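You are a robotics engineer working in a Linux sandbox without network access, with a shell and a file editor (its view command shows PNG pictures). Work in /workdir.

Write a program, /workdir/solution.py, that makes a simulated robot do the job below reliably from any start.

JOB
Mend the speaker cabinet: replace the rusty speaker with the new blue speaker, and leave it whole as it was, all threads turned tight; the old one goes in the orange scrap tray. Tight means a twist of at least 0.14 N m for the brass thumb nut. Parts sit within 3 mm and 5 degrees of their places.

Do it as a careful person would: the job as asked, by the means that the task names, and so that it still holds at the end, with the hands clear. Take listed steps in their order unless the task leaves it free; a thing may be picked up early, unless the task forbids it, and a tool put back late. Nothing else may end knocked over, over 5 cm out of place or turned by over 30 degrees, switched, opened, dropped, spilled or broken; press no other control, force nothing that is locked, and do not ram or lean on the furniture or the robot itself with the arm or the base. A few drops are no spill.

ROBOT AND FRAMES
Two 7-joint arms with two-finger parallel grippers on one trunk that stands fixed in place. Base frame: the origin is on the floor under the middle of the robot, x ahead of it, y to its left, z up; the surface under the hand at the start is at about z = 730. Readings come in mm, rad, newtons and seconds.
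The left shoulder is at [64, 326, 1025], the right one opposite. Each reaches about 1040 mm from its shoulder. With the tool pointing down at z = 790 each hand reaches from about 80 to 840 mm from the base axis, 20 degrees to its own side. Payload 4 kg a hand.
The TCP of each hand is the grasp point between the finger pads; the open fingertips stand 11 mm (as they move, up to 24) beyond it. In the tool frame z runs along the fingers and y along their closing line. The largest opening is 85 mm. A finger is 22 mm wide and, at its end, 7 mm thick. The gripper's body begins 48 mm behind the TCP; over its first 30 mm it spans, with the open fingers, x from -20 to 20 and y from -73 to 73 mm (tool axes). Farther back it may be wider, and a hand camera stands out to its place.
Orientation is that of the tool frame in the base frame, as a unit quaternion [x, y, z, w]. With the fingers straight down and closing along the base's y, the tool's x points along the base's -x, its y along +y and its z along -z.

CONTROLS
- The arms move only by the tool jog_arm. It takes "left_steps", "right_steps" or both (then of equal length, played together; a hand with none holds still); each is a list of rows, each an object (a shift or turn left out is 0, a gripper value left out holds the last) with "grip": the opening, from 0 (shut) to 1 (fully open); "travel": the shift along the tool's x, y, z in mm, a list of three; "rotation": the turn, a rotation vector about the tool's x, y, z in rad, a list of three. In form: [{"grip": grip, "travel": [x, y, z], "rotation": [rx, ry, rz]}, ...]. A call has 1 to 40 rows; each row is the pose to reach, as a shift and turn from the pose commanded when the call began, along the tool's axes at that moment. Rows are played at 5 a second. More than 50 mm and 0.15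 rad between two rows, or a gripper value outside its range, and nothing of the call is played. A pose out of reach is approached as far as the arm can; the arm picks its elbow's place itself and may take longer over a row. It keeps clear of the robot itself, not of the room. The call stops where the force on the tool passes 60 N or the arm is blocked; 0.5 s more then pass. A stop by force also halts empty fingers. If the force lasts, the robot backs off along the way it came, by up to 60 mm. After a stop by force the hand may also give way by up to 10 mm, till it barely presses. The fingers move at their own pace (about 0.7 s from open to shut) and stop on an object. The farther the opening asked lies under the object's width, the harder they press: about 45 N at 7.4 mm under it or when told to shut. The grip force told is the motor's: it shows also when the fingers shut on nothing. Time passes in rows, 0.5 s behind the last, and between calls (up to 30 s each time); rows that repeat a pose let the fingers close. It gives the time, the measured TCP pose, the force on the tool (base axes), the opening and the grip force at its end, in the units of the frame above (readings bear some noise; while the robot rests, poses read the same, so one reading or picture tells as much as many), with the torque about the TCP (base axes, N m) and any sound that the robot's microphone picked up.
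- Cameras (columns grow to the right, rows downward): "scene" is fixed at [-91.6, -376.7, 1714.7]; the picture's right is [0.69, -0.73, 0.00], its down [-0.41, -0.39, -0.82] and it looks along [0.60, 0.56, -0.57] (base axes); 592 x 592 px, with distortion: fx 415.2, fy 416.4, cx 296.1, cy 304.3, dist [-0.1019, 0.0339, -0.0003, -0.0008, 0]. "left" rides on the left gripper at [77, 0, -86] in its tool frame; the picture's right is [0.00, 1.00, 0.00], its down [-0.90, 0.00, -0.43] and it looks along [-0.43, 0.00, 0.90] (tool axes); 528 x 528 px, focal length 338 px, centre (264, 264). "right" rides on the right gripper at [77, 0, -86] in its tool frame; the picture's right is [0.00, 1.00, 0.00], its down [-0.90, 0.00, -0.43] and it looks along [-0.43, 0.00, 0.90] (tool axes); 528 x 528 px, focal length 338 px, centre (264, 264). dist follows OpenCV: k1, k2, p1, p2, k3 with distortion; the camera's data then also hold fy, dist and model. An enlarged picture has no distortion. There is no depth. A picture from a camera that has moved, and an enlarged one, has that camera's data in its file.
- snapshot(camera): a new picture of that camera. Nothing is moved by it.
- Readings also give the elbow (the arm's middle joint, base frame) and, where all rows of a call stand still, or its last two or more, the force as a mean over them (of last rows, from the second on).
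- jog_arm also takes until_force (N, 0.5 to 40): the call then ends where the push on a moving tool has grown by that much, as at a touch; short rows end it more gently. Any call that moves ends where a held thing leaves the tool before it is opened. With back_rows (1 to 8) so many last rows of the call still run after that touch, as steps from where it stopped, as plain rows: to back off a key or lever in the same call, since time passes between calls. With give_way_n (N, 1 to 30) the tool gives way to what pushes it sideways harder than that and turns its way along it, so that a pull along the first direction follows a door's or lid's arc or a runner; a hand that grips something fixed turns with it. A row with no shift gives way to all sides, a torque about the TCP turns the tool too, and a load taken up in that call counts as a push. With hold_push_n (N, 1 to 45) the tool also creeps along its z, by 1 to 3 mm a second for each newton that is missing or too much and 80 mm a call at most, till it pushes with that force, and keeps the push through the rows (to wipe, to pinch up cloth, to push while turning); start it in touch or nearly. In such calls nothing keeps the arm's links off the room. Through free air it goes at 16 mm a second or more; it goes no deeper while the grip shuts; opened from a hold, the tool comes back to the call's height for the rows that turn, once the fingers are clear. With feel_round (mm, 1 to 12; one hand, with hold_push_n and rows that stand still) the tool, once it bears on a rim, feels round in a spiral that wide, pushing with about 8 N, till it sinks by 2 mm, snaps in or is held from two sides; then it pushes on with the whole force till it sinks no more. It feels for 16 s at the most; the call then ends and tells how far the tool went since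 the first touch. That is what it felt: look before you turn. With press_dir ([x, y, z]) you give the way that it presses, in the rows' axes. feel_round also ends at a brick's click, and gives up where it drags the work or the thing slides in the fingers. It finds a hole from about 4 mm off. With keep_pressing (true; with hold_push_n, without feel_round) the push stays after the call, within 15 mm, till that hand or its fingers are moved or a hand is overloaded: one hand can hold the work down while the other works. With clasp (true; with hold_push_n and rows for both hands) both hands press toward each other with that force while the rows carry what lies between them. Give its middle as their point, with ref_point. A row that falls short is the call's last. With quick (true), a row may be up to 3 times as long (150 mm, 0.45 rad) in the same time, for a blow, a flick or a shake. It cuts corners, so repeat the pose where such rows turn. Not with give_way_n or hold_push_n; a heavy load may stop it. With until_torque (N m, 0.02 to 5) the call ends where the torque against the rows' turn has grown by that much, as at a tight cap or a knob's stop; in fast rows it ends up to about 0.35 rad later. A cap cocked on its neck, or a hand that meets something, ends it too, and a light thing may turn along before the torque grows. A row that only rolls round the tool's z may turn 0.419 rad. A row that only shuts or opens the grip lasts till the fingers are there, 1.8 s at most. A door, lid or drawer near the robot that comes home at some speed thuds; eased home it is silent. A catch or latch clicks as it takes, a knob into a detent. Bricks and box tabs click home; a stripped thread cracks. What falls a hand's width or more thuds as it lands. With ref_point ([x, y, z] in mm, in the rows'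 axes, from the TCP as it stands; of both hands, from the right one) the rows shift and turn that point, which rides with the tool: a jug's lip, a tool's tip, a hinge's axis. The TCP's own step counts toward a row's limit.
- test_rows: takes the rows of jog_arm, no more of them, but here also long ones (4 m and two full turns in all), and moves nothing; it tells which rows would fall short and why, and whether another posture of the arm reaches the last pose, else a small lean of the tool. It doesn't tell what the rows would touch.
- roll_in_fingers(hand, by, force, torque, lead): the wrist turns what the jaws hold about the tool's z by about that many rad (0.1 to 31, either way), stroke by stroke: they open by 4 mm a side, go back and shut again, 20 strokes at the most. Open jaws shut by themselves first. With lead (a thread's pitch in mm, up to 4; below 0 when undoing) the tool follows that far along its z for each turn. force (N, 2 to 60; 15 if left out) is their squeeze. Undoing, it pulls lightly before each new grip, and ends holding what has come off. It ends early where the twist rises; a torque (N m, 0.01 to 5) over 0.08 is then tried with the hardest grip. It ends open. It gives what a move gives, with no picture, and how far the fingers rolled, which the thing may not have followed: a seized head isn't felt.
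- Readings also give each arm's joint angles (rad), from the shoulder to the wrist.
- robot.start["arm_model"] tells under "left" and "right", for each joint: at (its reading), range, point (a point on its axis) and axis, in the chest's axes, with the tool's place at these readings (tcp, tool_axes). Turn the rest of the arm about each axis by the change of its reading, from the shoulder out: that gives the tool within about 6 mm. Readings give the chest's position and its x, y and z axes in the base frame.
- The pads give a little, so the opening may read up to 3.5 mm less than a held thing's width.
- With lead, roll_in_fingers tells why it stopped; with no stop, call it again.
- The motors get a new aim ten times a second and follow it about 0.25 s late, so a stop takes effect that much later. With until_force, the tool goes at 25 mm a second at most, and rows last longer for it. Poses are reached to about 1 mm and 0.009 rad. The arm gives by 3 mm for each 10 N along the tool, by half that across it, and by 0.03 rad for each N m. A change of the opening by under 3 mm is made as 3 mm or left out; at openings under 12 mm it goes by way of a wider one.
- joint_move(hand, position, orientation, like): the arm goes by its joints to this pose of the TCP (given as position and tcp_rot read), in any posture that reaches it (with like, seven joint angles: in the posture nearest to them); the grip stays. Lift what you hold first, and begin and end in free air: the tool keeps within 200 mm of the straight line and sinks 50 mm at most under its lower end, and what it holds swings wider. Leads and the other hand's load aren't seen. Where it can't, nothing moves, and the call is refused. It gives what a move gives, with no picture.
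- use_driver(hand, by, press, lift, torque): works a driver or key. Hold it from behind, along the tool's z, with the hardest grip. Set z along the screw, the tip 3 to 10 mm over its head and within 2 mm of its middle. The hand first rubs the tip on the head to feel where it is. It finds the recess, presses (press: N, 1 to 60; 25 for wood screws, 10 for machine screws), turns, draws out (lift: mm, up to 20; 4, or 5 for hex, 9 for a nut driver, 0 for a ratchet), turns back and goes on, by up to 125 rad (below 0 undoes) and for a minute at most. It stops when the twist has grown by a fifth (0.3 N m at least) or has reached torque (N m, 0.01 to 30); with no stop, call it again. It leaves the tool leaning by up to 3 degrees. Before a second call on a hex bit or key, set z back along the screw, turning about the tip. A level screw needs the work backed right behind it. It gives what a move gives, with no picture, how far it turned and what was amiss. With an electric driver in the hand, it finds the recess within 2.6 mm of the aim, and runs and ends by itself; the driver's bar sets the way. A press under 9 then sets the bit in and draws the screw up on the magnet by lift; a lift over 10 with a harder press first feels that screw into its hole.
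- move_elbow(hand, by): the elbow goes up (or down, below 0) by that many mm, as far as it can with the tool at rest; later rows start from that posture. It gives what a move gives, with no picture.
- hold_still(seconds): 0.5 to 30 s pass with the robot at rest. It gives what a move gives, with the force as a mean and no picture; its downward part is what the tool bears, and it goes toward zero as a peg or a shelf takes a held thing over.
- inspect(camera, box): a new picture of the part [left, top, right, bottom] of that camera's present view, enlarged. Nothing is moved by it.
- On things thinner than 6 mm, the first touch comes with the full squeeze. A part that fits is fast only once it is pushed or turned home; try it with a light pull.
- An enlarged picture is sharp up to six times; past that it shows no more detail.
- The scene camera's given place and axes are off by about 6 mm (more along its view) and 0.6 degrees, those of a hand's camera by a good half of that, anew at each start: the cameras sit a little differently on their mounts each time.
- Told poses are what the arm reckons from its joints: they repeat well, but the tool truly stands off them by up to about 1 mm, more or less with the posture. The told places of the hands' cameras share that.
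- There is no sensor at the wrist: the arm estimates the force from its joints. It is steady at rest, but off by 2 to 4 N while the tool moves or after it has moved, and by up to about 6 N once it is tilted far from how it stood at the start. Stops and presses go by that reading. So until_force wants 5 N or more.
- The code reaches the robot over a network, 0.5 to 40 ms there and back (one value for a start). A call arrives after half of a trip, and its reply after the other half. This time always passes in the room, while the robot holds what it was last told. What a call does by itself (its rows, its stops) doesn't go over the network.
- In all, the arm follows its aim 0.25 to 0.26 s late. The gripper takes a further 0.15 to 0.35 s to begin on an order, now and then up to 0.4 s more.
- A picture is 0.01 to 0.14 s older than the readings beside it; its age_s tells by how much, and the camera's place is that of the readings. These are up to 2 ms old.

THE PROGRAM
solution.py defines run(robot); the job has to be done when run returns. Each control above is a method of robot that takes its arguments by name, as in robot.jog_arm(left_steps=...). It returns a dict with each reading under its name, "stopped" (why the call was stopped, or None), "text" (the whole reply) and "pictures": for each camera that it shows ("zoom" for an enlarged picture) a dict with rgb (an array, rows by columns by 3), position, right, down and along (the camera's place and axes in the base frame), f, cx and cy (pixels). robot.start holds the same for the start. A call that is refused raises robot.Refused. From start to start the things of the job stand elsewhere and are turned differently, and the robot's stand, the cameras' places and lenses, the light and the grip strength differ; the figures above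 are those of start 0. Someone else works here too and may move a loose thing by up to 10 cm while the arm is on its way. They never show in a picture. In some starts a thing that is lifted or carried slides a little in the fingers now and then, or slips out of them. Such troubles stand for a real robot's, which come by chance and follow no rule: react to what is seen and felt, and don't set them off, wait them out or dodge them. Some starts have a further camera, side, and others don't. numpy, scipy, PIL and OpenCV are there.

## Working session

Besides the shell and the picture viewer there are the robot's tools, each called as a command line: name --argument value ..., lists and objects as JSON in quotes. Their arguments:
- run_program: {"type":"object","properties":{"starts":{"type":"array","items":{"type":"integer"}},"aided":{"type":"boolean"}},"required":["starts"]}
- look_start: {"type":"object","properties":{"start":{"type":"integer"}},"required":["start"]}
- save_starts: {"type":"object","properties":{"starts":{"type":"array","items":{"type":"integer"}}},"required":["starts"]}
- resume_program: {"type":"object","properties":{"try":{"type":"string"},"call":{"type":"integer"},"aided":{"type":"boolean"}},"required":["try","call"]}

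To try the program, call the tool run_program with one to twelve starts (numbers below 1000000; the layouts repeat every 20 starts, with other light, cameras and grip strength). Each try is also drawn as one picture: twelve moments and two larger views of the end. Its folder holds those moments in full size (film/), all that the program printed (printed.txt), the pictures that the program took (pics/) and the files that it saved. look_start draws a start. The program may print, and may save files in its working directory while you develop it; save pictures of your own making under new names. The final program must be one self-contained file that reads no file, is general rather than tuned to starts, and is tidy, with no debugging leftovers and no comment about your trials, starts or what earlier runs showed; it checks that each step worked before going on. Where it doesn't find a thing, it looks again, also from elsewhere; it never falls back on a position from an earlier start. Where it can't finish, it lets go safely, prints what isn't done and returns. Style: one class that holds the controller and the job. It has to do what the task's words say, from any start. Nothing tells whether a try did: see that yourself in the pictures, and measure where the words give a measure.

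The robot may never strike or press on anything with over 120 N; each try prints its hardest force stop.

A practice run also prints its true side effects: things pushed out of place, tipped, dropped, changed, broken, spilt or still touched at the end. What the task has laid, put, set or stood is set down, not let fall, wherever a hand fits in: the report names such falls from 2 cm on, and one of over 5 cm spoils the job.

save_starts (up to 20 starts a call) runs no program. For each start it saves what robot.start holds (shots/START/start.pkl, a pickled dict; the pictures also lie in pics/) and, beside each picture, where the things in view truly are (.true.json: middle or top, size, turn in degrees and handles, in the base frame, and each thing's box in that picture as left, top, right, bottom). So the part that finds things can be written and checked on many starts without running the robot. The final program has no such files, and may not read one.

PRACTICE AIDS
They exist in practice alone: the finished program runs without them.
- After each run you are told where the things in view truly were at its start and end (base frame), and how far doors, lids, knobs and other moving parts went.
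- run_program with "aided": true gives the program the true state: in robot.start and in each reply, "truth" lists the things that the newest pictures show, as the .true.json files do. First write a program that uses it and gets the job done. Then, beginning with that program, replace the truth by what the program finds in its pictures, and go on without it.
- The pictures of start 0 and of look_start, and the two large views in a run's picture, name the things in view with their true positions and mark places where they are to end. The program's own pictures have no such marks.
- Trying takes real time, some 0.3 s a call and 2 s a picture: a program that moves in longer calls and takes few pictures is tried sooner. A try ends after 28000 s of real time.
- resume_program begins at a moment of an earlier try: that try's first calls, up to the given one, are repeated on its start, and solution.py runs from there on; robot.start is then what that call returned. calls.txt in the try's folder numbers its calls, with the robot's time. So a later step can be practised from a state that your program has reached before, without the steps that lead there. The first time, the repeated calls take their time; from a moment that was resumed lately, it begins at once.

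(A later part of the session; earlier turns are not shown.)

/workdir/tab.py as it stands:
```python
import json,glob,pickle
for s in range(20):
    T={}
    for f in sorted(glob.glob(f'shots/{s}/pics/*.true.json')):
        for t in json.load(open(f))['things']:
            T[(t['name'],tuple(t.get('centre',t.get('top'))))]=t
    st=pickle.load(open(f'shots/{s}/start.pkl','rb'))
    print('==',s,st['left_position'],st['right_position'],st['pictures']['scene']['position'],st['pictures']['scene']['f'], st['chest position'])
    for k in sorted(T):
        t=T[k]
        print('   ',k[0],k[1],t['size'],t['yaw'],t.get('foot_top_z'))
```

View /tmp/m_scene0.jpg

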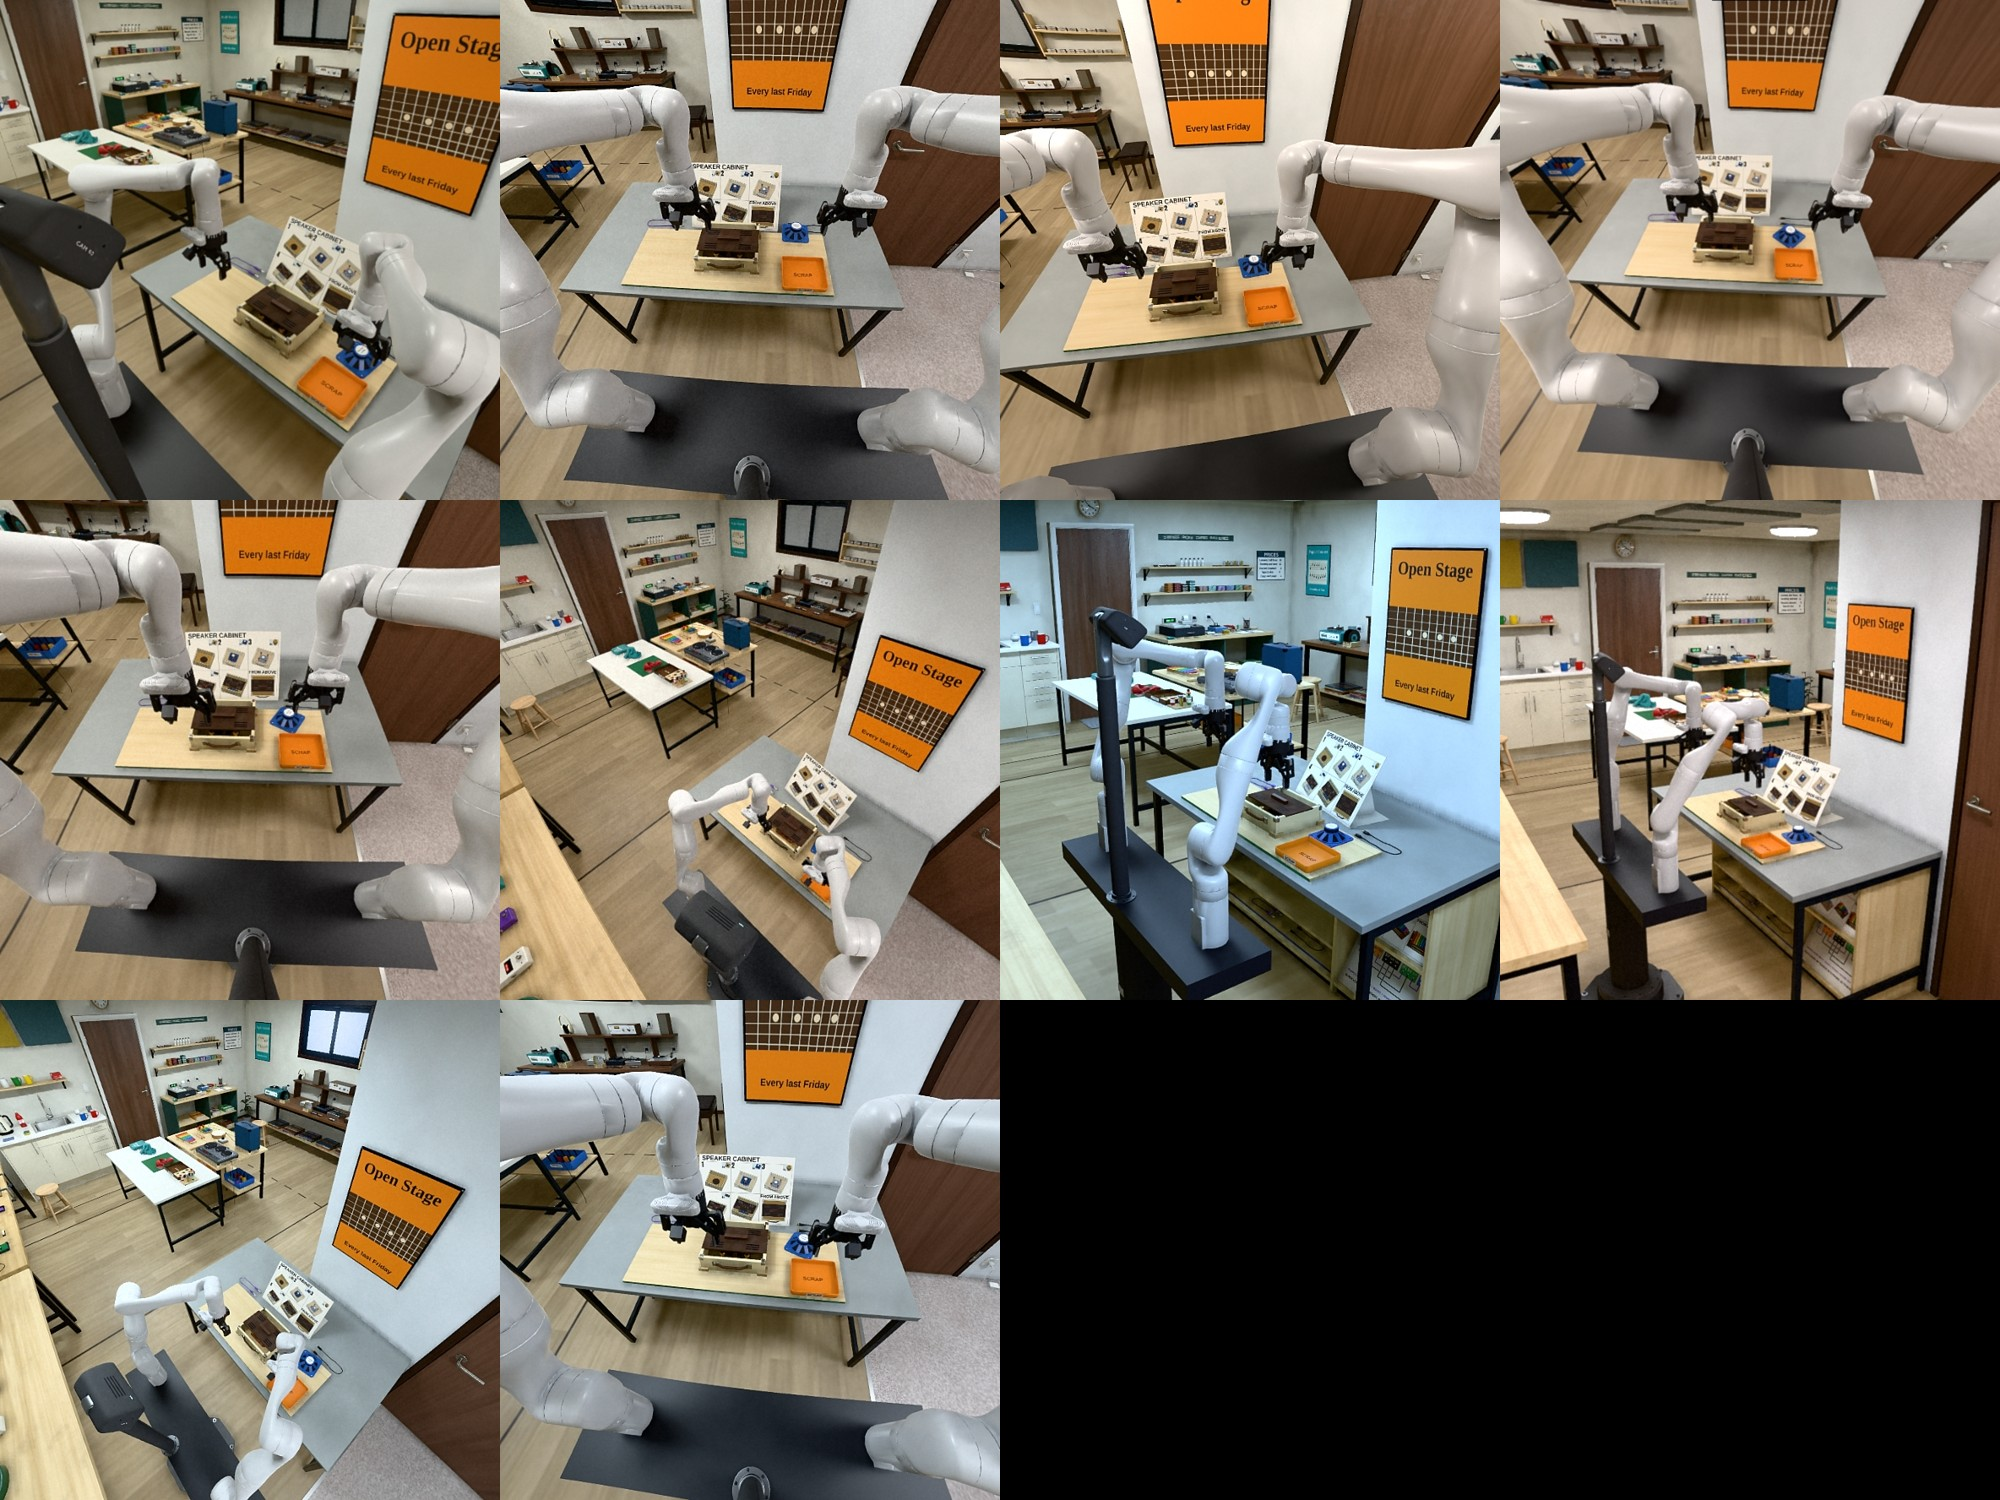

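```bash
cd /workdir; sed -i "s/t\['size'\],t\['yaw'\]/t.get('size'),t.get('yaw')/; s/range(20)/range(15,20)/" tab.py; python3 tab.py; cat shots/15/pics/000_scene.true.json | head -c 1500
```

```text
== 15 [539.2, 323.8, 1014.3] [528.9, -123.8, 1023.0] [  30.2   20.  1510.2] 298.5 [0.0, 0.1, 1024.8]
    black power lead (861.0, -192.0, 733.0) None None None
    black power plug (840.0, -80.0, 736.0) [12.0, 12.0, 38.0] 0.0 [728.0, 743.0]
    brass thumb nut (632.0, 141.0, 774.0) [20.0, 20.0, 24.0] -90.0 [762.0, 786.0]
    brass thumb nut (632.0, 239.0, 774.0) [20.0, 20.0, 24.0] -90.0 [762.0, 786.0]
    brown back panel (681.0, 190.0, 818.0) [250.0, 130.0, 30.0] -90.0 [803.0, 833.0]
    cab scrap (568.0, -120.0, 746.0) [169.0, 149.0] -90.0 None
    cream speaker cabinet (670.0, 190.0, 779.0) [250.0, 242.0, 75.0] -90.0 [742.0, 817.0]
    new blue speaker (752.0, -31.0, 766.0) [120.0, 120.0, 48.0] 100.0 [742.0, 790.0]
    orange scrap tray (568.0, -120.0, 756.0) [175.0, 155.0, 28.0] -90.0 [742.0, 770.0]
    purple jack plug (840.0, 472.0, 736.0) [14.0, 14.0, 64.0] -180.0 [727.0, 746.0]
    rusty speaker (681.0, 190.0, 782.0) [120.0, 120.0, 48.0] -90.0 [758.0, 806.0]
    speaker cabinet work board (646.0, 190.0, 744.0) [850.0, 330.0, 28.0] -90.0 [730.0, 758.0]
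== 16 [498.3, 218.1, 1022.7] [504.4, -203.4, 1005.9] [  16.2    4.5 1487.1] 332.3 [-0.1, 0.0, 1024.7]
    black power plug (840.0, -180.0, 736.0) [12.0, 12.0, 38.0] 0.0 [728.0, 743.0]
    brass thumb nut (632.0, 41.0, 774.0) [20.0, 20.0, 24.0] -90.0 [762.0, 786.0]
    brass thumb nut (632.0, 139.0, 774.0) [20.0, 20.0, 24.0] -90.0 [762.0, 786.0]
    brown back panel (681.0, 90.0, 818.0) [250.0, 130.0, 30.0] -90.0 [803.0, 833.0]
    cab scrap (568.0, -220.0, 746.0) [169.0, 149.0] -90.0 None
    cream speaker cabinet (670.0, 90.0, 779.0) [250.0, 242.0, 75.0] -90.0 [742.0, 817.0]
    new blue speaker (749.0, -189.0, 766.0) [120.0, 120.0, 48.0] 26.0 [742.0, 790.0]
    orange scrap tray (568.0, -220.0, 756.0) [175.0, 155.0, 28.0] -90.0 [742.0, 770.0]
    rusty speaker (681.0, 90.0, 782.0) [120.0, 120.0, 48.0] -90.0 [758.0, 806.0]
    speaker cabinet work board (646.0, 90.0, 744.0) [850.0, 330.0, 28.0] -90.0 [730.0, 758.0]
== 17 [295.7, 587.2, 1068.8] [517.0, -169.2, 1028.6] [-370.5 -287.2 1569.8] 441.9 [-0.0, 0.2, 1024.7]
    black power plug (840.0, -130.0, 736.0) [12.0, 12.0, 38.0] 0.0 [728.0, 743.0]
    brass thumb nut (632.0, 91.0, 774.0) [20.0, 20.0, 24.0] -90.0 [762.0, 786.0]
    brass thumb nut (632.0, 189.0, 774.0) [20.0, 20.0, 24.0] -90.0 [762.0, 786.0]
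    brown back panel (681.0, 140.0, 818.0) [250.0, 130.0, 30.0] -90.0 [803.0, 833.0]
    cab scrap (568.0, -170.0, 746.0) [169.0, 149.0] -90.0 None
    cream speaker cabinet (670.0, 140.0, 779.0) [250.0, 242.0, 75.0] -90.0 [742.0, 817.0]
    new blue speaker (773.0, -102.0, 766.0) [120.0, 120.0, 48.0] 91.0 [742.0, 790.0]
    orange scrap tray (568.0, -170.0, 756.0) [175.0, 155.0, 28.0] -90.0 [742.0, 770.0]
    rusty speaker (681.0, 140.0, 782.0) [120.0, 120.0, 48.0] -90.0 [758.0, 806.0]
    speaker cabinet work board (646.0, 140.0, 744.0) [850.0, 330.0, 28.0] -90.0 [730.0, 758.0]
== 18 [421.0, 185.2, 1082.4] [499.6, -213.5, 1043.0] [  29.3   -7.5 1504.9] 303.2 [-0.1, -0.0, 1024.9]
    brass thumb nut (632.0, 91.0, 774.0) [20.0, 20.0, 24.0] -90.0 [762.0, 786.0]
    brass thumb nut (632.0, 189.0, 774.0) [20.0, 20.0, 24.0] -90.0 [762.0, 786.0]
    brown back panel (681.0, 140.0, 818.0) [250.0, 130.0, 30.0] -90.0 [803.0, 833.0]
    cab scrap (568.0, -170.0, 746.0) [169.0, 149.0] -90.0 None
    cream speaker cabinet (670.0, 140.0, 779.0) [250.0, 242.0, 75.0] -90.0 [742.0, 817.0]
    new blue speaker (733.0, -180.0, 766.0) [120.0, 120.0, 48.0] -173.0 [742.0, 790.0]
    orange scrap tray (568.0, -170.0, 756.0) [175.0, 155.0, 28.0] -90.0 [742.0, 770.0]
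    rusty speaker (681.0, 140.0, 782.0) [120.0, 120.0, 48.0] -90.0 [758.0, 806.0]
    speaker cabinet work board (646.0, 140.0, 744.0) [850.0, 330.0, 28.0] -90.0 [730.0, 758.0]
== 19 [495.6, 223.0, 1046.4] [483.7, -248.5, 1009.0] [ -321.4 -1713.4  2085.5] 720.5 [-0.1, -0.0, 1024.9]
    brass thumb nut (632.0, 41.0, 774.0) [20.0, 20.0, 24.0] -90.0 [762.0, 786.0]
    brass thumb nut (632.0, 139.0, 774.0) [20.0, 20.0, 24.0] -90.0 [762.0, 786.0]
    brown back panel (681.0, 90.0, 818.0) [250.0, 130.0, 30.0] -90.0 [803.0, 833.0]
    cab scrap (568.0, -220.0, 746.0) [169.0, 149.0] -90.0 None
    cream speaker cabinet (670.0, 90.0, 779.0) [250.0, 242.0, 75.0] -90.0 [742.0, 817.0]
    new blue speaker (789.0, -217.0, 766.0) [120.0, 120.0, 48.0] 161.0 [742.0, 790.0]
    orange scrap tray (568.0, -220.0, 756.0) [175.0, 155.0, 28.0] -90.0 [742.0, 770.0]
    rusty speaker (681.0, 90.0, 782.0) [120.0, 120.0, 48.0] -90.0 [758.0, 806.0]
    speaker cabinet work board (646.0, 90.0, 744.0) [850.0, 330.0, 28.0] -90.0 [730.0, 758.0]
{"time_s": 0.0, "things": [{"name": "new blue speaker", "centre": [752.0, -31.0, 766.0], "size": [120.0, 120.0, 48.0], "yaw": 100.0, "tilt": 0, "foot_top_z": [742.0, 790.0], "box": [340, 321, 379, 352]}, {"name": "brass thumb nut", "centre": [632.0, 239.0, 774.0], "size": [20.0, 20.0, 24.0], "yaw": -90.0, "tilt": 0, "foot_top_z": [762.0, 786.0], "box": [269, 338, 275, 347]}, {"name": "brass thumb nut", "centre": [632.0, 141.0, 774.0], "size": [20.0, 20.0, 24.0], "yaw": -90.0, "tilt": 0, "foot_top_z": [762.0, 786.0], "box": [299, 344, 305, 352]}, {"name": "brown back panel", "centre": [681.0, 190.0, 818.0], "size": [250.0, 130.0, 30.0], "yaw": -90.0, "tilt": 0, "foot_top_z": [803.0, 833.0], "box": [247, 306, 332, 348]}, {"name": "rusty speaker", "centre": [681.0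, 190.0, 782.0], "size": [120.0, 120.0, 48.0], "yaw": -90.0, "tilt": 0, "foot_top_z": [758.0, 806.0], "box": [268, 339, 308, 353]}, {"name": "cab scrap", "top": [568.0, -120.0, 746.0], "size": [169.0, 149.0], "yaw": -90.0}, {"name": "orange scrap tray", "centre": [568.0, -120.0, 756.0], "size": [175.0, 155.0, 28.0], "yaw": -90.0, "tilt": 0, "foot_top_z": [742.0, 770.0], "box": [352, 356, 418, 416]}, {"name": "cream speaker cabinet", "centre": [670.0, 190.0, 779.0], "size": [250.0, 242.0, 75.0], "yaw": -90.0, "tilt": 0, "foot_top_z": [742.0, 817.0], "box": [241, 298, 335, 372]}, {"name": "speaker cabinet work board", "centre": [646.0, 190.0, 744.0], "size": [850.0, 330.0, 28.0], "yaw": -90.0, "tilt": 0, "foot_top_z": [73
```

View /tmp/m_left0.jpg

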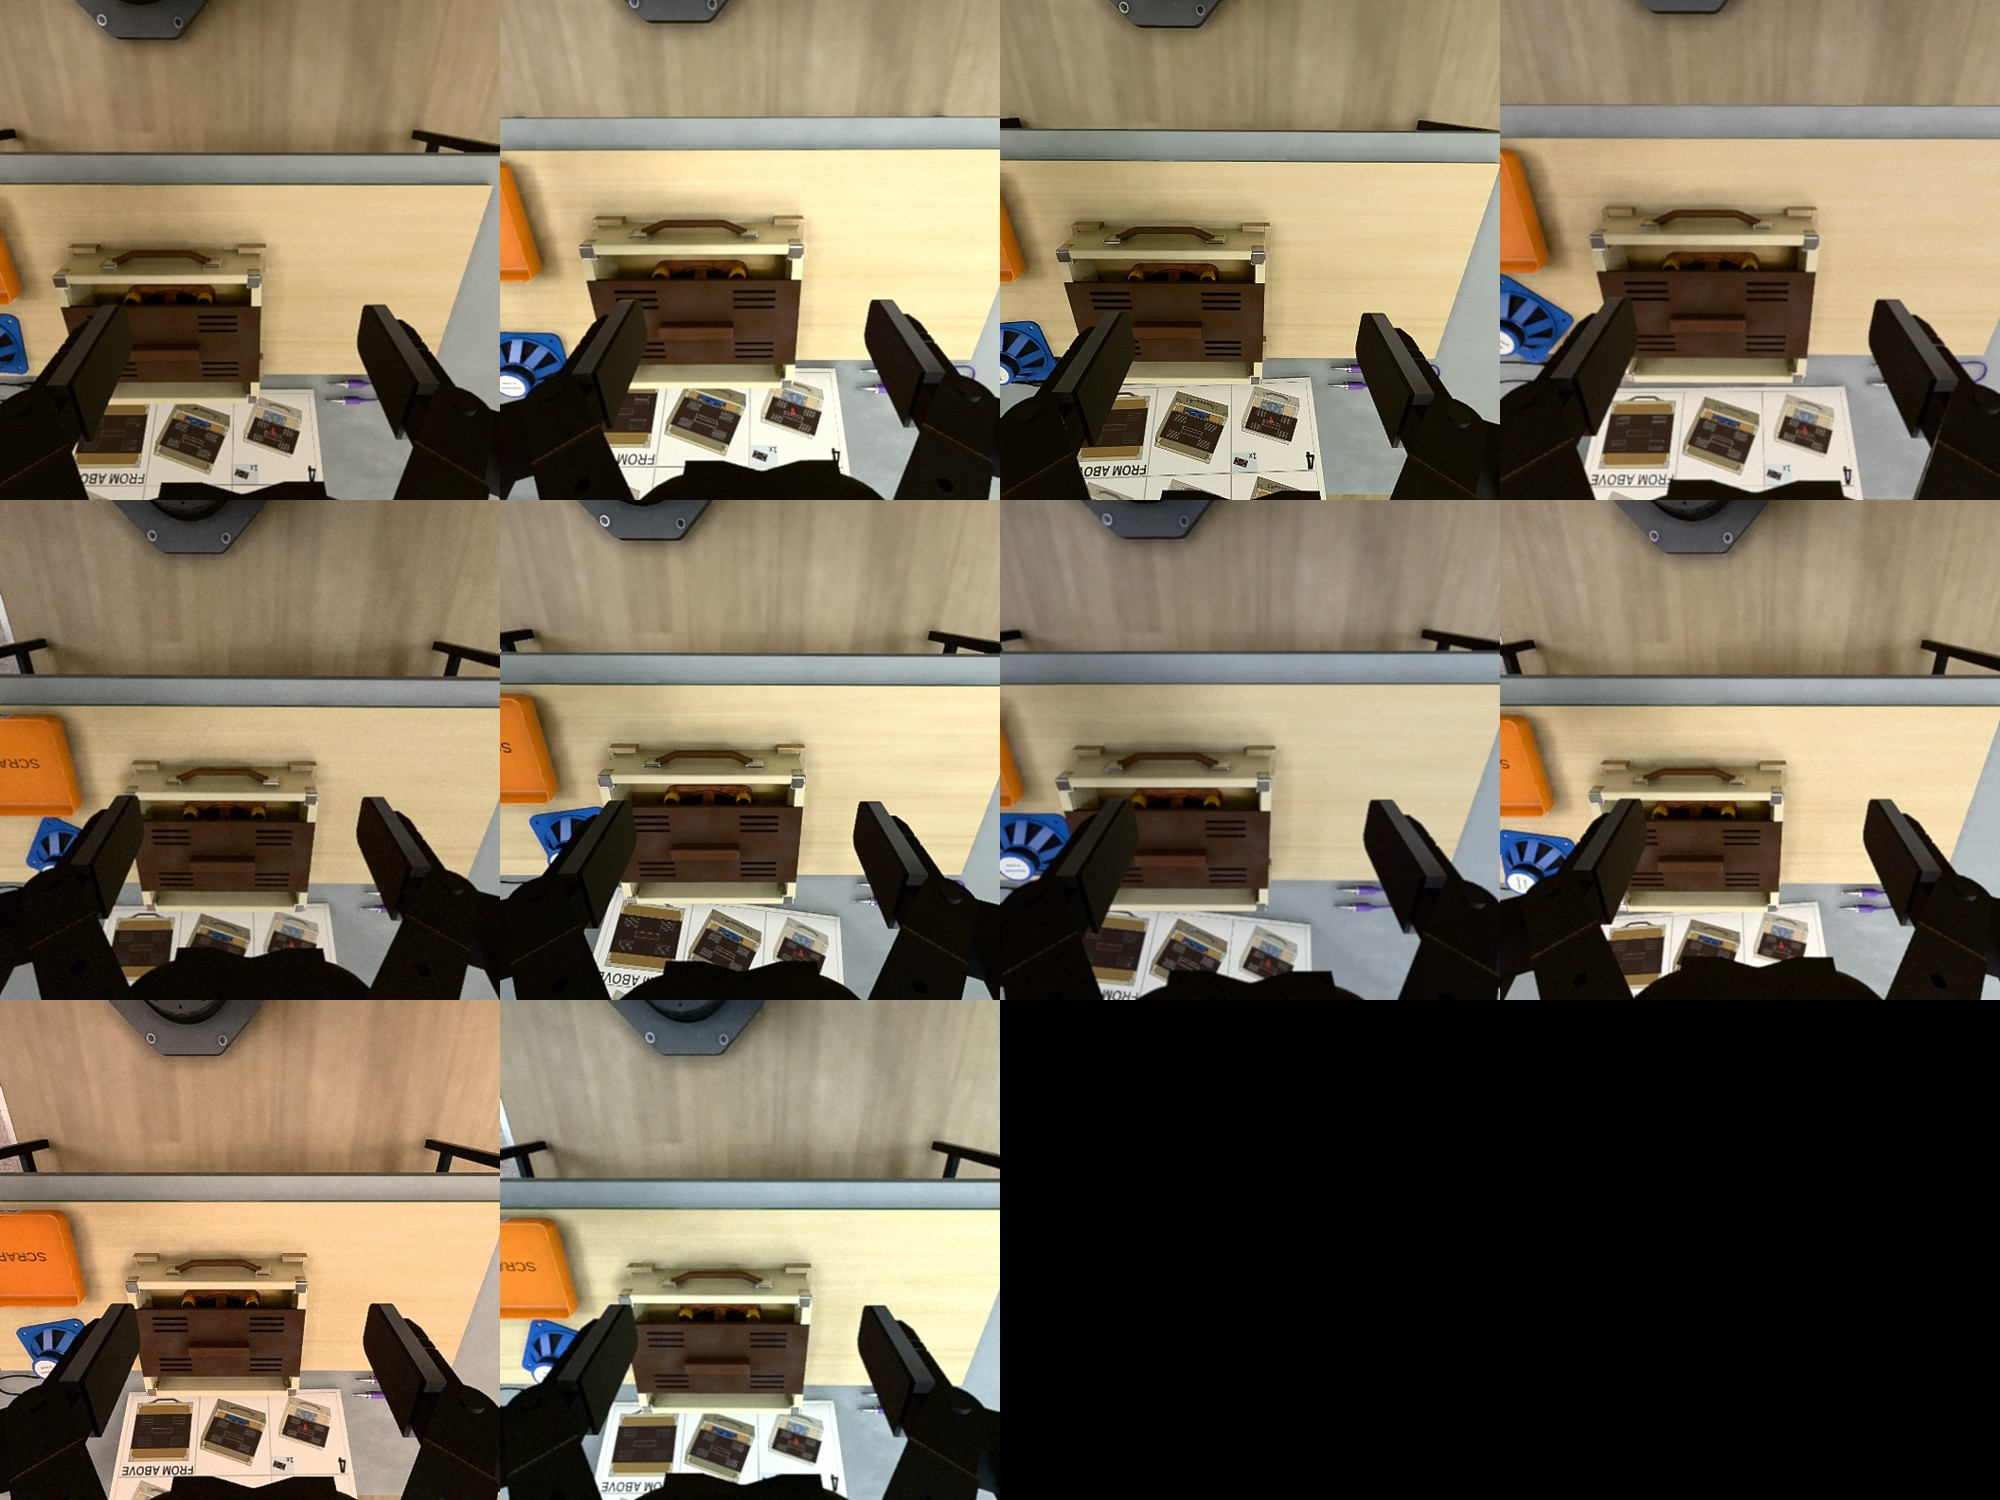

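```bash
cd /workdir; cat > lib.py <<'E'
import numpy as np, json
from scipy.spatial.transform import Rotation as Rot
from PIL import Image
DOWN=np.array([[-1.,0,0],[0,1,0],[0,0,-1]])
def Rz(a): return Rot.from_euler('z',a,degrees=True).as_matrix()
def Ry(a): return Rot.from_euler('y',a,degrees=True).as_matrix()
def Rx(a): return Rot.from_euler('x',a,degrees=True).as_matrix()
class C:
    def __init__(s,robot):
        s.r=robot; s.st=dict(robot.start); s.n=0
    def upd(s,o):
        s.st.update(o); return o
    def pose(s,h):
        return np.array(s.st[h+'_position'],float),Rot.from_quat(s.st[h+'_tcp_rot']).as_matrix()
    def move(s,h,p=None,R=None,grip=None,step=40,rstep=0.13,hold=0,**kw):
        p0,R0=s.pose(h)
        p=p0 if p is None else np.array(p,float); R=R0 if R is None else R
        d=R0.T@(p-p0); w=Rot.from_matrix(R0.T@R).as_rotvec()
        n=int(max(1,np.ceil(np.linalg.norm(d)/step),np.ceil(np.linalg.norm(w)/rstep)))
        if n+hold>40:
            f=0.5
            s.move(h,p0+(p-p0)*f,R0@Rot.from_rotvec(w*f).as_matrix(),grip,step,rstep,**kw)
            return s.move(h,p,R,grip,step,rstep,hold,**kw)
        rows=[]
        for i in range(1,n+1+hold):
            f=min(1,i/n)
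            row={'travel':(d*f).tolist(),'rotation':(w*f).tolist()}
            if grip is not None: row['grip']=grip
            rows.append(row)
        o=s.upd(s.r.jog_arm(**{h+'_steps':rows},**kw))
        s.rep(h,o,p)
        return o
    def rep(s,h,o,p=None):
        print('t',o.get('t'),h,o.get(h+'_position'),'want',None if p is None else np.round(p,1),'F',o.get(h+'_ft_force'),'T',o.get(h+'_torque'),'g',o.get(h+'_grip_width'),o.get(h+'_grip_force'),'stop',o.get('stopped'),o.get('sound',''))
    def snap(s,cam):
        o=s.r.snapshot(camera=cam); return o
    def zoom(s,cam,box):
        return s.r.inspect(camera=cam,box=box)
E
cat > body.py <<'E'
def run(robot):
    c=C(robot)
    o=c.zoom('scene',[215,180,345,310]); print(o['text']); print(o.keys(), {k:{a:b for a,b in v.items() if a!='rgb'} for k,v in o['pictures'].items()})
    o=c.move('right',[520,-330,1050],DOWN); print(o['text']); print(o.keys(), o['pictures'].keys())
    o=c.move('left',[560,140,1020],Ry(-35)@DOWN); print(o['text'])
    c.snap('left')
    c.zoom('left',[130,130,400,400])
    o=c.move('left',[660,140,930],Ry(0)@DOWN); print(o['text'])
    c.snap('left')
    o=c.move('left',[600,140,900],Ry(-30)@DOWN); print(o['text'])
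    c.snap('left')
    o=c.move('left',[560,400,1050],DOWN)
    o=c.move('right',[760,-130,900],DOWN); print(o['text'])
    c.snap('right')
    o=c.move('right',[680,-130,880],Ry(-20)@DOWN); print(o['text'])
    c.snap('right')
E
cat lib.py body.py > solution.py
```

```text
(no output)
```

run_program --starts '[4]' --aided true

```text
start 4: the program ran to its end; ended at 14 s after 14 calls; force stops 0; side effects: none; picture: runs/002_start4/film.png
truly, at the start (base frame, mm): new blue speaker middle [744.0, -128.0, 766.0], turned -31.0 degrees; brass thumb nut middle [632.0, 189.0, 774.0], turned -90.0 degrees; brass thumb nut middle [632.0, 91.0, 774.0], turned -90.0 degrees; brown back panel middle [681.0, 140.0, 818.0], turned -90.0 degrees; rusty speaker middle [681.0, 140.0, 782.0], turned -90.0 degrees; cab scrap top [568.0, -170.0, 746.0], turned -90.0 degrees; orange scrap tray middle [568.0, -170.0, 756.0], turned -90.0 degrees; cream speaker cabinet middle [670.0, 140.0, 779.0], turned -90.0 degrees; speaker cabinet work board middle [646.0, 140.0, 744.0], turned -90.0 degrees; black power plug middle [840.0, -130.0, 736.0], turned 0.0 degrees
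truly, at the end (base frame, mm): new blue speaker middle [744.0, -128.0, 766.0], turned -31.0 degrees; brass thumb nut middle [632.0, 189.0, 774.0], turned -90.0 degrees; brass thumb nut middle [632.0, 91.0, 774.0], turned -90.0 degrees; brown back panel middle [681.0, 140.0, 818.0], turned -90.0 degrees; rusty speaker middle [681.0, 140.0, 782.0], turned -90.0 degrees; cab scrap top [568.0, -170.0, 746.0], turned -90.0 degrees; orange scrap tray middle [568.0, -170.0, 756.0], turned -90.0 degrees; black power plug middle [840.0, -130.0, 736.0], turned 0.0 degrees; black power plug middle [882.0, -130.0, 736.0], turned 0.0 degrees; black power lead middle [861.0, -242.0, 733.0]; cream speaker cabinet middle [670.0, 140.0, 779.0], turned -90.0 degrees; speaker cabinet work board middle [646.0, 140.0, 744.0], turned -90.0 degrees; speaker cabinet leaflet middle [972.0, 120.0, 863.0], turned -88.0 degrees; purple jack plug middle [840.0, 422.0, 736.0], turned -180.0 degrees
orque: [-0.11, 0.25, -0.04]
right_grip_width: 85.3
right_grip_force: 0.1
right_joint angles: [-0.431, 0.447, -0.681, 1.374, 0.279, 1.415, 2.899]
right_elbow: [219.0, -411.0, 1405.9]
left joints allow a turn about the tool's z of: [1.396, -6.283]
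chest position: [0.0, 0.1, 1024.8]
chest axes: [[1.0, 0.0001, 0.0], [-0.0001, 1.0, 0.0], [0.0, 0.0, 1.0]]
head pan, tilt: [0.033, 0.962]
t 8.7 left [559.7, 399.1, 1050.2] want [ 560.  400. 1050.] F [0.3, -2.2, -0.5] T [0.26, -0.19, -0.15] g 85.3 0.1 stop None 
t 11.5 right [745.4, -141.2, 907.0] want [ 760. -130.  900.] F [-0.3, -1.6, -0.2] T [0.28, 0.08, -0.06] g 85.3 0.0 stop None 
t: 11.5
left_position: [560.0, 399.4, 1050.3]
left_tcp_rot: [-0.002, 1.0, 0.0, 0.003]
left_ft_force: [0.1, -1.2, -0.2]
left_torque: [0.21, -0.27, -0.04]
left_grip_width: 85.3
left_grip_force: 0.0
left_joint angles: [-0.578, 0.599, -0.834, 1.204, 0.433, 1.508, 2.951]
left_elbow: [251.0, 463.9, 1375.0]
right_position: [745.4, -141.2, 907.0]
right_tcp_rot: [0.001, 1.0, 0.001, 0.002]
right_ft_force: [-0.3, -1.6, -0.2]
right_torque: [0.28, 0.08, -0.06]
right_grip_width: 85.3
right_grip_force: 0.0
right_joint angles: [0.262, 1.306, -0.497, 0.028, 0.494, 1.808, 2.864]
right_elbow: [453.0, -231.2, 1138.0]
right hand out of reach, approached as far as the arm can: row 9 (row 9: joint 4 at its end (1 is at the shoulder); short by 21.0 mm and 0.0 rad)
right joints allow a turn about the tool's z of: [5.934, -0.175]
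chest position: [0.0, -0.0, 1024.8]
chest axes: [[1.0, 0.0, 0.0], [0.0, 1.0, 0.0], [0.0, 0.0, 1.0]]
head pan, tilt: [0.033, 0.962]
t 13.5 right [679.8, -130.1, 880.6] want [ 680. -130.  880.] F [1.2, 0.8, 2.9] T [0.15, 0.51, 0.03] g 85.3 0.1 stop None 
t: 13.5
left_position: [560.1, 399.2, 1050.1]
left_tcp_rot: [-0.002, 1.0, 0.0, 0.002]
left_ft_force: [-0.1, -0.8, -0.5]
left_torque: [0.13, -0.1, -0.09]
left_grip_width: 85.3
left_grip_force: 0.1
left_joint angles: [-0.578, 0.599, -0.834, 1.203, 0.433, 1.51, 2.951]
left_elbow: [251.0, 463.9, 1375.0]
right_position: [679.8, -130.1, 880.6]
right_tcp_rot: [-0.001, 0.985, 0.001, 0.175]
right_ft_force: [1.2, 0.8, 2.9]
right_torque: [0.15, 0.51, 0.03]
right_grip_width: 85.3
right_grip_force: 0.1
right_joint angles: [0.131, 0.785, -0.435, 1.375, 0.637, 0.785, 2.34]
right_elbow: [354.0, -296.9, 1324.0]
right joints allow a turn about the tool's z of: [6.283, -0.873]
chest position: [0.0, -0.0, 1024.8]
chest axes: [[1.0, 0.0, 0.0], [0.0, 1.0, 0.0], [0.0, 0.0, 1.0]]
head pan, tilt: [0.033, 0.962]
```

```bash
cd /workdir/runs/002_start4; ls . pics; cat calls.txt; head -c 7000 printed.txt
```

```text
.:
calls.txt
film
film.png
pics
printed.txt
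solution.py

pics:
000_left.json
000_left.png
000_right.json
000_right.png
000_scene.json
000_scene.png
001_zoom.json
001_zoom.png
004_left.json
004_left.png
005_zoom.json
005_zoom.png
007_left.json
007_left.png
010_left.json
010_left.png
013_right.json
013_right.png
016_right.json
016_right.png
1 0.1 s inspect
2 1.6 s jog_arm
3 3.1 s jog_arm
4 3.1 s snapshot
5 3.2 s inspect
6 4.9 s jog_arm
7 4.9 s snapshot
8 6.5 s jog_arm
9 6.5 s snapshot
10 8.7 s jog_arm
11 11.5 s jog_arm
12 11.5 s snapshot
13 13.5 s jog_arm
14 13.6 s snapshot
4.44 times; it has an f, cx and cy of its own
dict_keys(['stopped', 'text', '4.44 times; it has an f, cx and cy of its own', 'truth', 'pictures']) {'zoom': {'position': array([  19.4,    2.5, 1490.5]), 'right': array([ 0.0328, -0.9995,  0.    ]), 'down': array([-0.8194, -0.0269, -0.5727]), 'along': array([ 0.5723,  0.0188, -0.8198]), 'f': 1212.2, 'cx': 369.4, 'cy': 565.8, 'age_s': 0.111}}
t 1.6 right [519.5, -329.5, 1050.0] want [ 520. -330. 1050.] F [-0.2, 0.9, 0.0] T [-0.03, 0.17, -0.07] g 85.3 0.1 stop None 
t: 1.6
left_position: [424.4, 176.6, 1068.3]
left_tcp_rot: [0.0, 1.0, 0.0, 0.0]
left_ft_force: [0.4, -0.2, -0.2]
left_torque: [0.1, 0.0, -0.08]
left_grip_width: 85.3
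left_grip_force: 0.1
left_joint angles: [-0.08, 0.262, -0.621, 1.536, 0.154, 1.393, 2.59]
left_elbow: [164.9, 345.0, 1432.1]
right_position: [519.5, -329.5, 1050.0]
right_tcp_rot: [0.0, 1.0, 0.002, 0.002]
right_ft_force: [-0.2, 0.9, 0.0]
right_torque: [-0.03, 0.17, -0.07]
right_grip_width: 85.3
right_grip_force: 0.1
right_joint angles: [-0.435, 0.447, -0.682, 1.375, 0.276, 1.412, 2.902]
right_elbow: [219.0, -411.0, 1405.9]
right joints allow a turn about the tool's z of: [6.283, -0.873]
chest position: [0.0, -0.0, 1024.8]
chest axes: [[1.0, 0.0, 0.0], [0.0, 1.0, 0.0], [0.0, 0.0, 1.0]]
head pan, tilt: [0.033, 0.962]
dict_keys(['stopped', 'text', 't', 'left_position', 'left_tcp_rot', 'left_ft_force', 'left_torque', 'left_grip_width', 'left_grip_force', 'left_joint angles', 'left_elbow', 'right_position', 'right_tcp_rot', 'right_ft_force', 'right_torque', 'right_grip_width', 'right_grip_force', 'right_joint angles', 'right_elbow', "right joints allow a turn about the tool's z of", 'chest position', 'chest axes', 'head pan, tilt', 'truth', 'pictures']) dict_keys([])
t 3.1 left [560.3, 140.5, 1019.6] want [ 560.  140. 1020.] F [0.0, -1.1, 1.0] T [-0.01, 0.04, 0.12] g 85.3 0.0 stop None 
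t: 3.1
left_position: [560.3, 140.5, 1019.6]
left_tcp_rot: [0.0, 0.954, 0.002, 0.299]
left_ft_force: [0.0, -1.1, 1.0]
left_torque: [-0.01, 0.04, 0.12]
left_grip_width: 85.3
left_grip_force: 0.0
left_joint angles: [0.227, 0.276, -0.38, 1.84, 0.742, 0.642, 2.056]
left_elbow: [170.8, 310.2, 1429.9]
right_position: [519.6, -329.6, 1050.0]
right_tcp_rot: [0.0, 1.0, 0.0, 0.001]
right_ft_force: [0.6, 1.2, 0.2]
right_torque: [-0.09, 0.31, -0.08]
right_grip_width: 85.3
right_grip_force: 0.1
right_joint angles: [-0.431, 0.447, -0.681, 1.374, 0.279, 1.415, 2.899]
right_elbow: [219.0, -411.0, 1405.9]
left joints allow a turn about the tool's z of: [1.222, -6.283]
chest position: [0.0, -0.0, 1024.8]
chest axes: [[1.0, 0.0, 0.0], [0.0, 1.0, 0.0], [0.0, 0.0, 1.0]]
head pan, tilt: [0.033, 0.962]
t 4.9 left [659.8, 139.2, 929.9] want [660. 140. 930.] F [0.0, -1.1, -1.0] T [0.25, -0.22, 0.01] g 85.3 0.1 stop None 
t: 4.9
left_position: [659.8, 139.2, 929.9]
left_tcp_rot: [0.0, 1.0, -0.004, -0.001]
left_ft_force: [0.0, -1.1, -1.0]
left_torque: [0.25, -0.22, 0.01]
left_grip_width: 85.3
left_grip_force: 0.1
left_joint angles: [0.101, 0.927, -0.555, 0.876, 0.433, 1.431, 2.62]
left_elbow: [393.1, 301.8, 1280.0]
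right_position: [519.5, -329.7, 1050.1]
right_tcp_rot: [0.001, 1.0, 0.0, 0.001]
right_ft_force: [-0.7, 2.2, -1.8]
right_torque: [-0.24, 0.09, -0.04]
right_grip_width: 85.3
right_grip_force: 0.1
right_joint angles: [-0.431, 0.447, -0.681, 1.375, 0.279, 1.415, 2.899]
right_elbow: [219.0, -411.0, 1405.9]
left joints allow a turn about the tool's z of: [0.524, -6.283]
chest position: [0.0, -0.0, 1024.8]
chest axes: [[1.0, 0.0, 0.0], [0.0, 1.0, 0.0], [0.0, 0.0, 1.0]]
head pan, tilt: [0.033, 0.962]
t 6.5 left [599.7, 140.5, 900.3] want [600. 140. 900.] F [0.4, -0.3, 0.4] T [0.05, -0.28, 0.02] g 85.3 0.1 stop None 
t: 6.5
left_position: [599.7, 140.5, 900.3]
left_tcp_rot: [0.001, 0.965, 0.001, 0.26]
left_ft_force: [0.4, -0.3, 0.4]
left_torque: [0.05, -0.28, 0.02]
left_grip_width: 85.3
left_grip_force: 0.1
left_joint angles: [0.283, 0.534, -0.248, 1.838, 0.909, 0.457, 1.908]
left_elbow: [266.0, 276.2, 1387.8]
right_position: [519.7, -329.4, 1050.0]
right_tcp_rot: [0.0, 1.0, 0.0, 0.001]
right_ft_force: [0.5, 0.8, 0.3]
right_torque: [-0.11, 0.25, -0.04]
right_grip_width: 85.3
right_grip_force: 0.1
right_joint angles: [-0.431, 0.447, -0.681, 1.374, 0.279, 1.415, 2.899]
right_elbow: [219.0, -411.0, 1405.9]
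left joints allow a turn about the tool's z of: [1.396, -6.283]
chest position: [0.0, 0.1, 1024.8]
chest axes: [[1.0, 0.0001, 0.0], [-0.0001, 1.0, 0.0], [0.0, 0.0, 1.0]]
head pan, tilt: [0.033, 0.962]
t 8.7 left [559.7, 399.1, 1050.2] want [ 560.  400. 1050.] F [0.3, -2.2, -0.5] T [0.26, -0.19, -0.15] g 85.3 0.1 stop None 
t 11.5 right [745.4, -141.2, 907.0] want [ 760. -130.  900.] F [-0.3, -1.6, -0.2] T [0.28, 0.08, -0.06] g 85.3 0.0 stop None 
t: 11.5
left_position: [560.0, 399.4, 1050.3]
left_tcp_rot: [-0.002, 1.0, 0.0, 0.003]
left_ft_force: [0.1, -1.2, -0.2]
left_torque: [0.21, -0.27, -0.04]
left_grip_width: 85.3
left_grip_force: 0.0
left_joint angles: [-0.578, 0.599, -0.834, 1.204, 0.433, 1.508, 2.951]
left_elbow: [251.0, 463.9, 1375.0]
right_position: [745.4, -141.2, 907.0]
right_tcp_rot: [0.001, 1.0, 0.001, 0.002]
right_ft_force: [-0.3, -1.6, -0.2]
right_torque: [0.28, 0.08, -0.06]
right_grip_width: 85.3
right_grip_force: 0.0
right_joint angles: [0.262, 1.306, -0.497, 0.028, 0.494, 1.808, 2.864]
right_elbow: [453.0, -231.2, 1138.0]
right hand out of reach, approached as far as the arm can: row 9 (row 9: joint 4 at its end (1 is at the shoulder); short by 21.0 mm and 0.0 rad)
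right joints allow a turn about the tool's z of: [5.934, -0.175]
chest position: [0.0, -0.0, 1024.8]
chest axes: [[1.0, 0.0, 0.0], [0.0, 1.0, 0.0], [0.0, 0.0, 1.0]]
head pan, tilt: [0.033, 0.962]
t 13.5 right [679.8, -130.1, 880.6] want [ 680. -130.  880.] F [1.2, 0.8, 2.9] T [0.15, 0.51, 0.03] g 85.3 0.1 stop None 
t: 13.5
left_position: [560.1, 399.2, 1050.1]
left_tcp_rot: [-0.002, 1.0, 0.0, 0.002]
left_ft_force: [-0.1, -0.8, -0.5]
left_torque: [0.13, -0.1, -0.09]
left_grip_width: 85.3
left_grip_force: 0.1
left_joint angles: [-0.578, 0.599, -0.834, 1.203, 0.433, 1.51, 2.951]
left_elbow: [251.0, 463.9, 1375.0]
right_position: [679.8, -130.1, 880.6]
right_tcp_rot: [-0.001, 0.985, 0.001, 0.175]
right_ft_force: [1.2, 0.8, 2.9]
right_torque: [0.15, 0.51, 0.03]
right_grip_width: 85.3
right_grip_force: 0.1
right_joint angles: [0.131, 0.785, -0.435, 1.375, 0.637, 0.785, 2.34]
right_elbow: [354.0, -296.9, 1324.0]
right joints allow a turn about the tool's z of: [6.283, -0.873]
chest position: [0.0, -0.0, 1024.8]
chest axes: [[1.0, 0.0, 0.0], [0.0, 1.0, 0.0], [0.0, 0.0, 1.0]]
head pan, tilt: [0.033, 0.962]
```

View /workdir/runs/002_start4/pics/001_zoom.png

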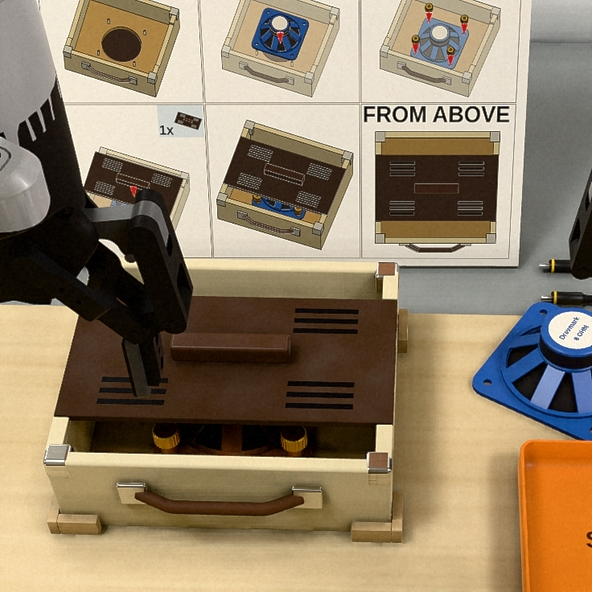

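```bash
cd /workdir; cat > mont.py <<'E'
import sys
from PIL import Image, ImageDraw
out=sys.argv[1]; cols=int(sys.argv[2]); sz=int(sys.argv[3]); fs=sys.argv[4:]
rows=(len(fs)+cols-1)//cols
W=Image.new('RGB',(cols*sz,rows*sz))
for i,f in enumerate(fs):
    im=Image.open(f).convert('RGB'); k=sz/max(im.size)
    im=im.resize((int(im.size[0]*k),int(im.size[1]*k)),Image.LANCZOS)
    ImageDraw.Draw(im).text((3,3),'/'.join(f.split('/')[-3:]),fill=(255,0,0))
    W.paste(im,((i%cols)*sz,(i//cols)*sz))
W.save(out,quality=92)
E
cd runs/002_start4/pics; python3 /workdir/mont.py /tmp/a.jpg 3 620 004_left.png 005_zoom.png 007_left.png 010_left.png 013_right.png 016_right.png
```

```text
(no output)
```

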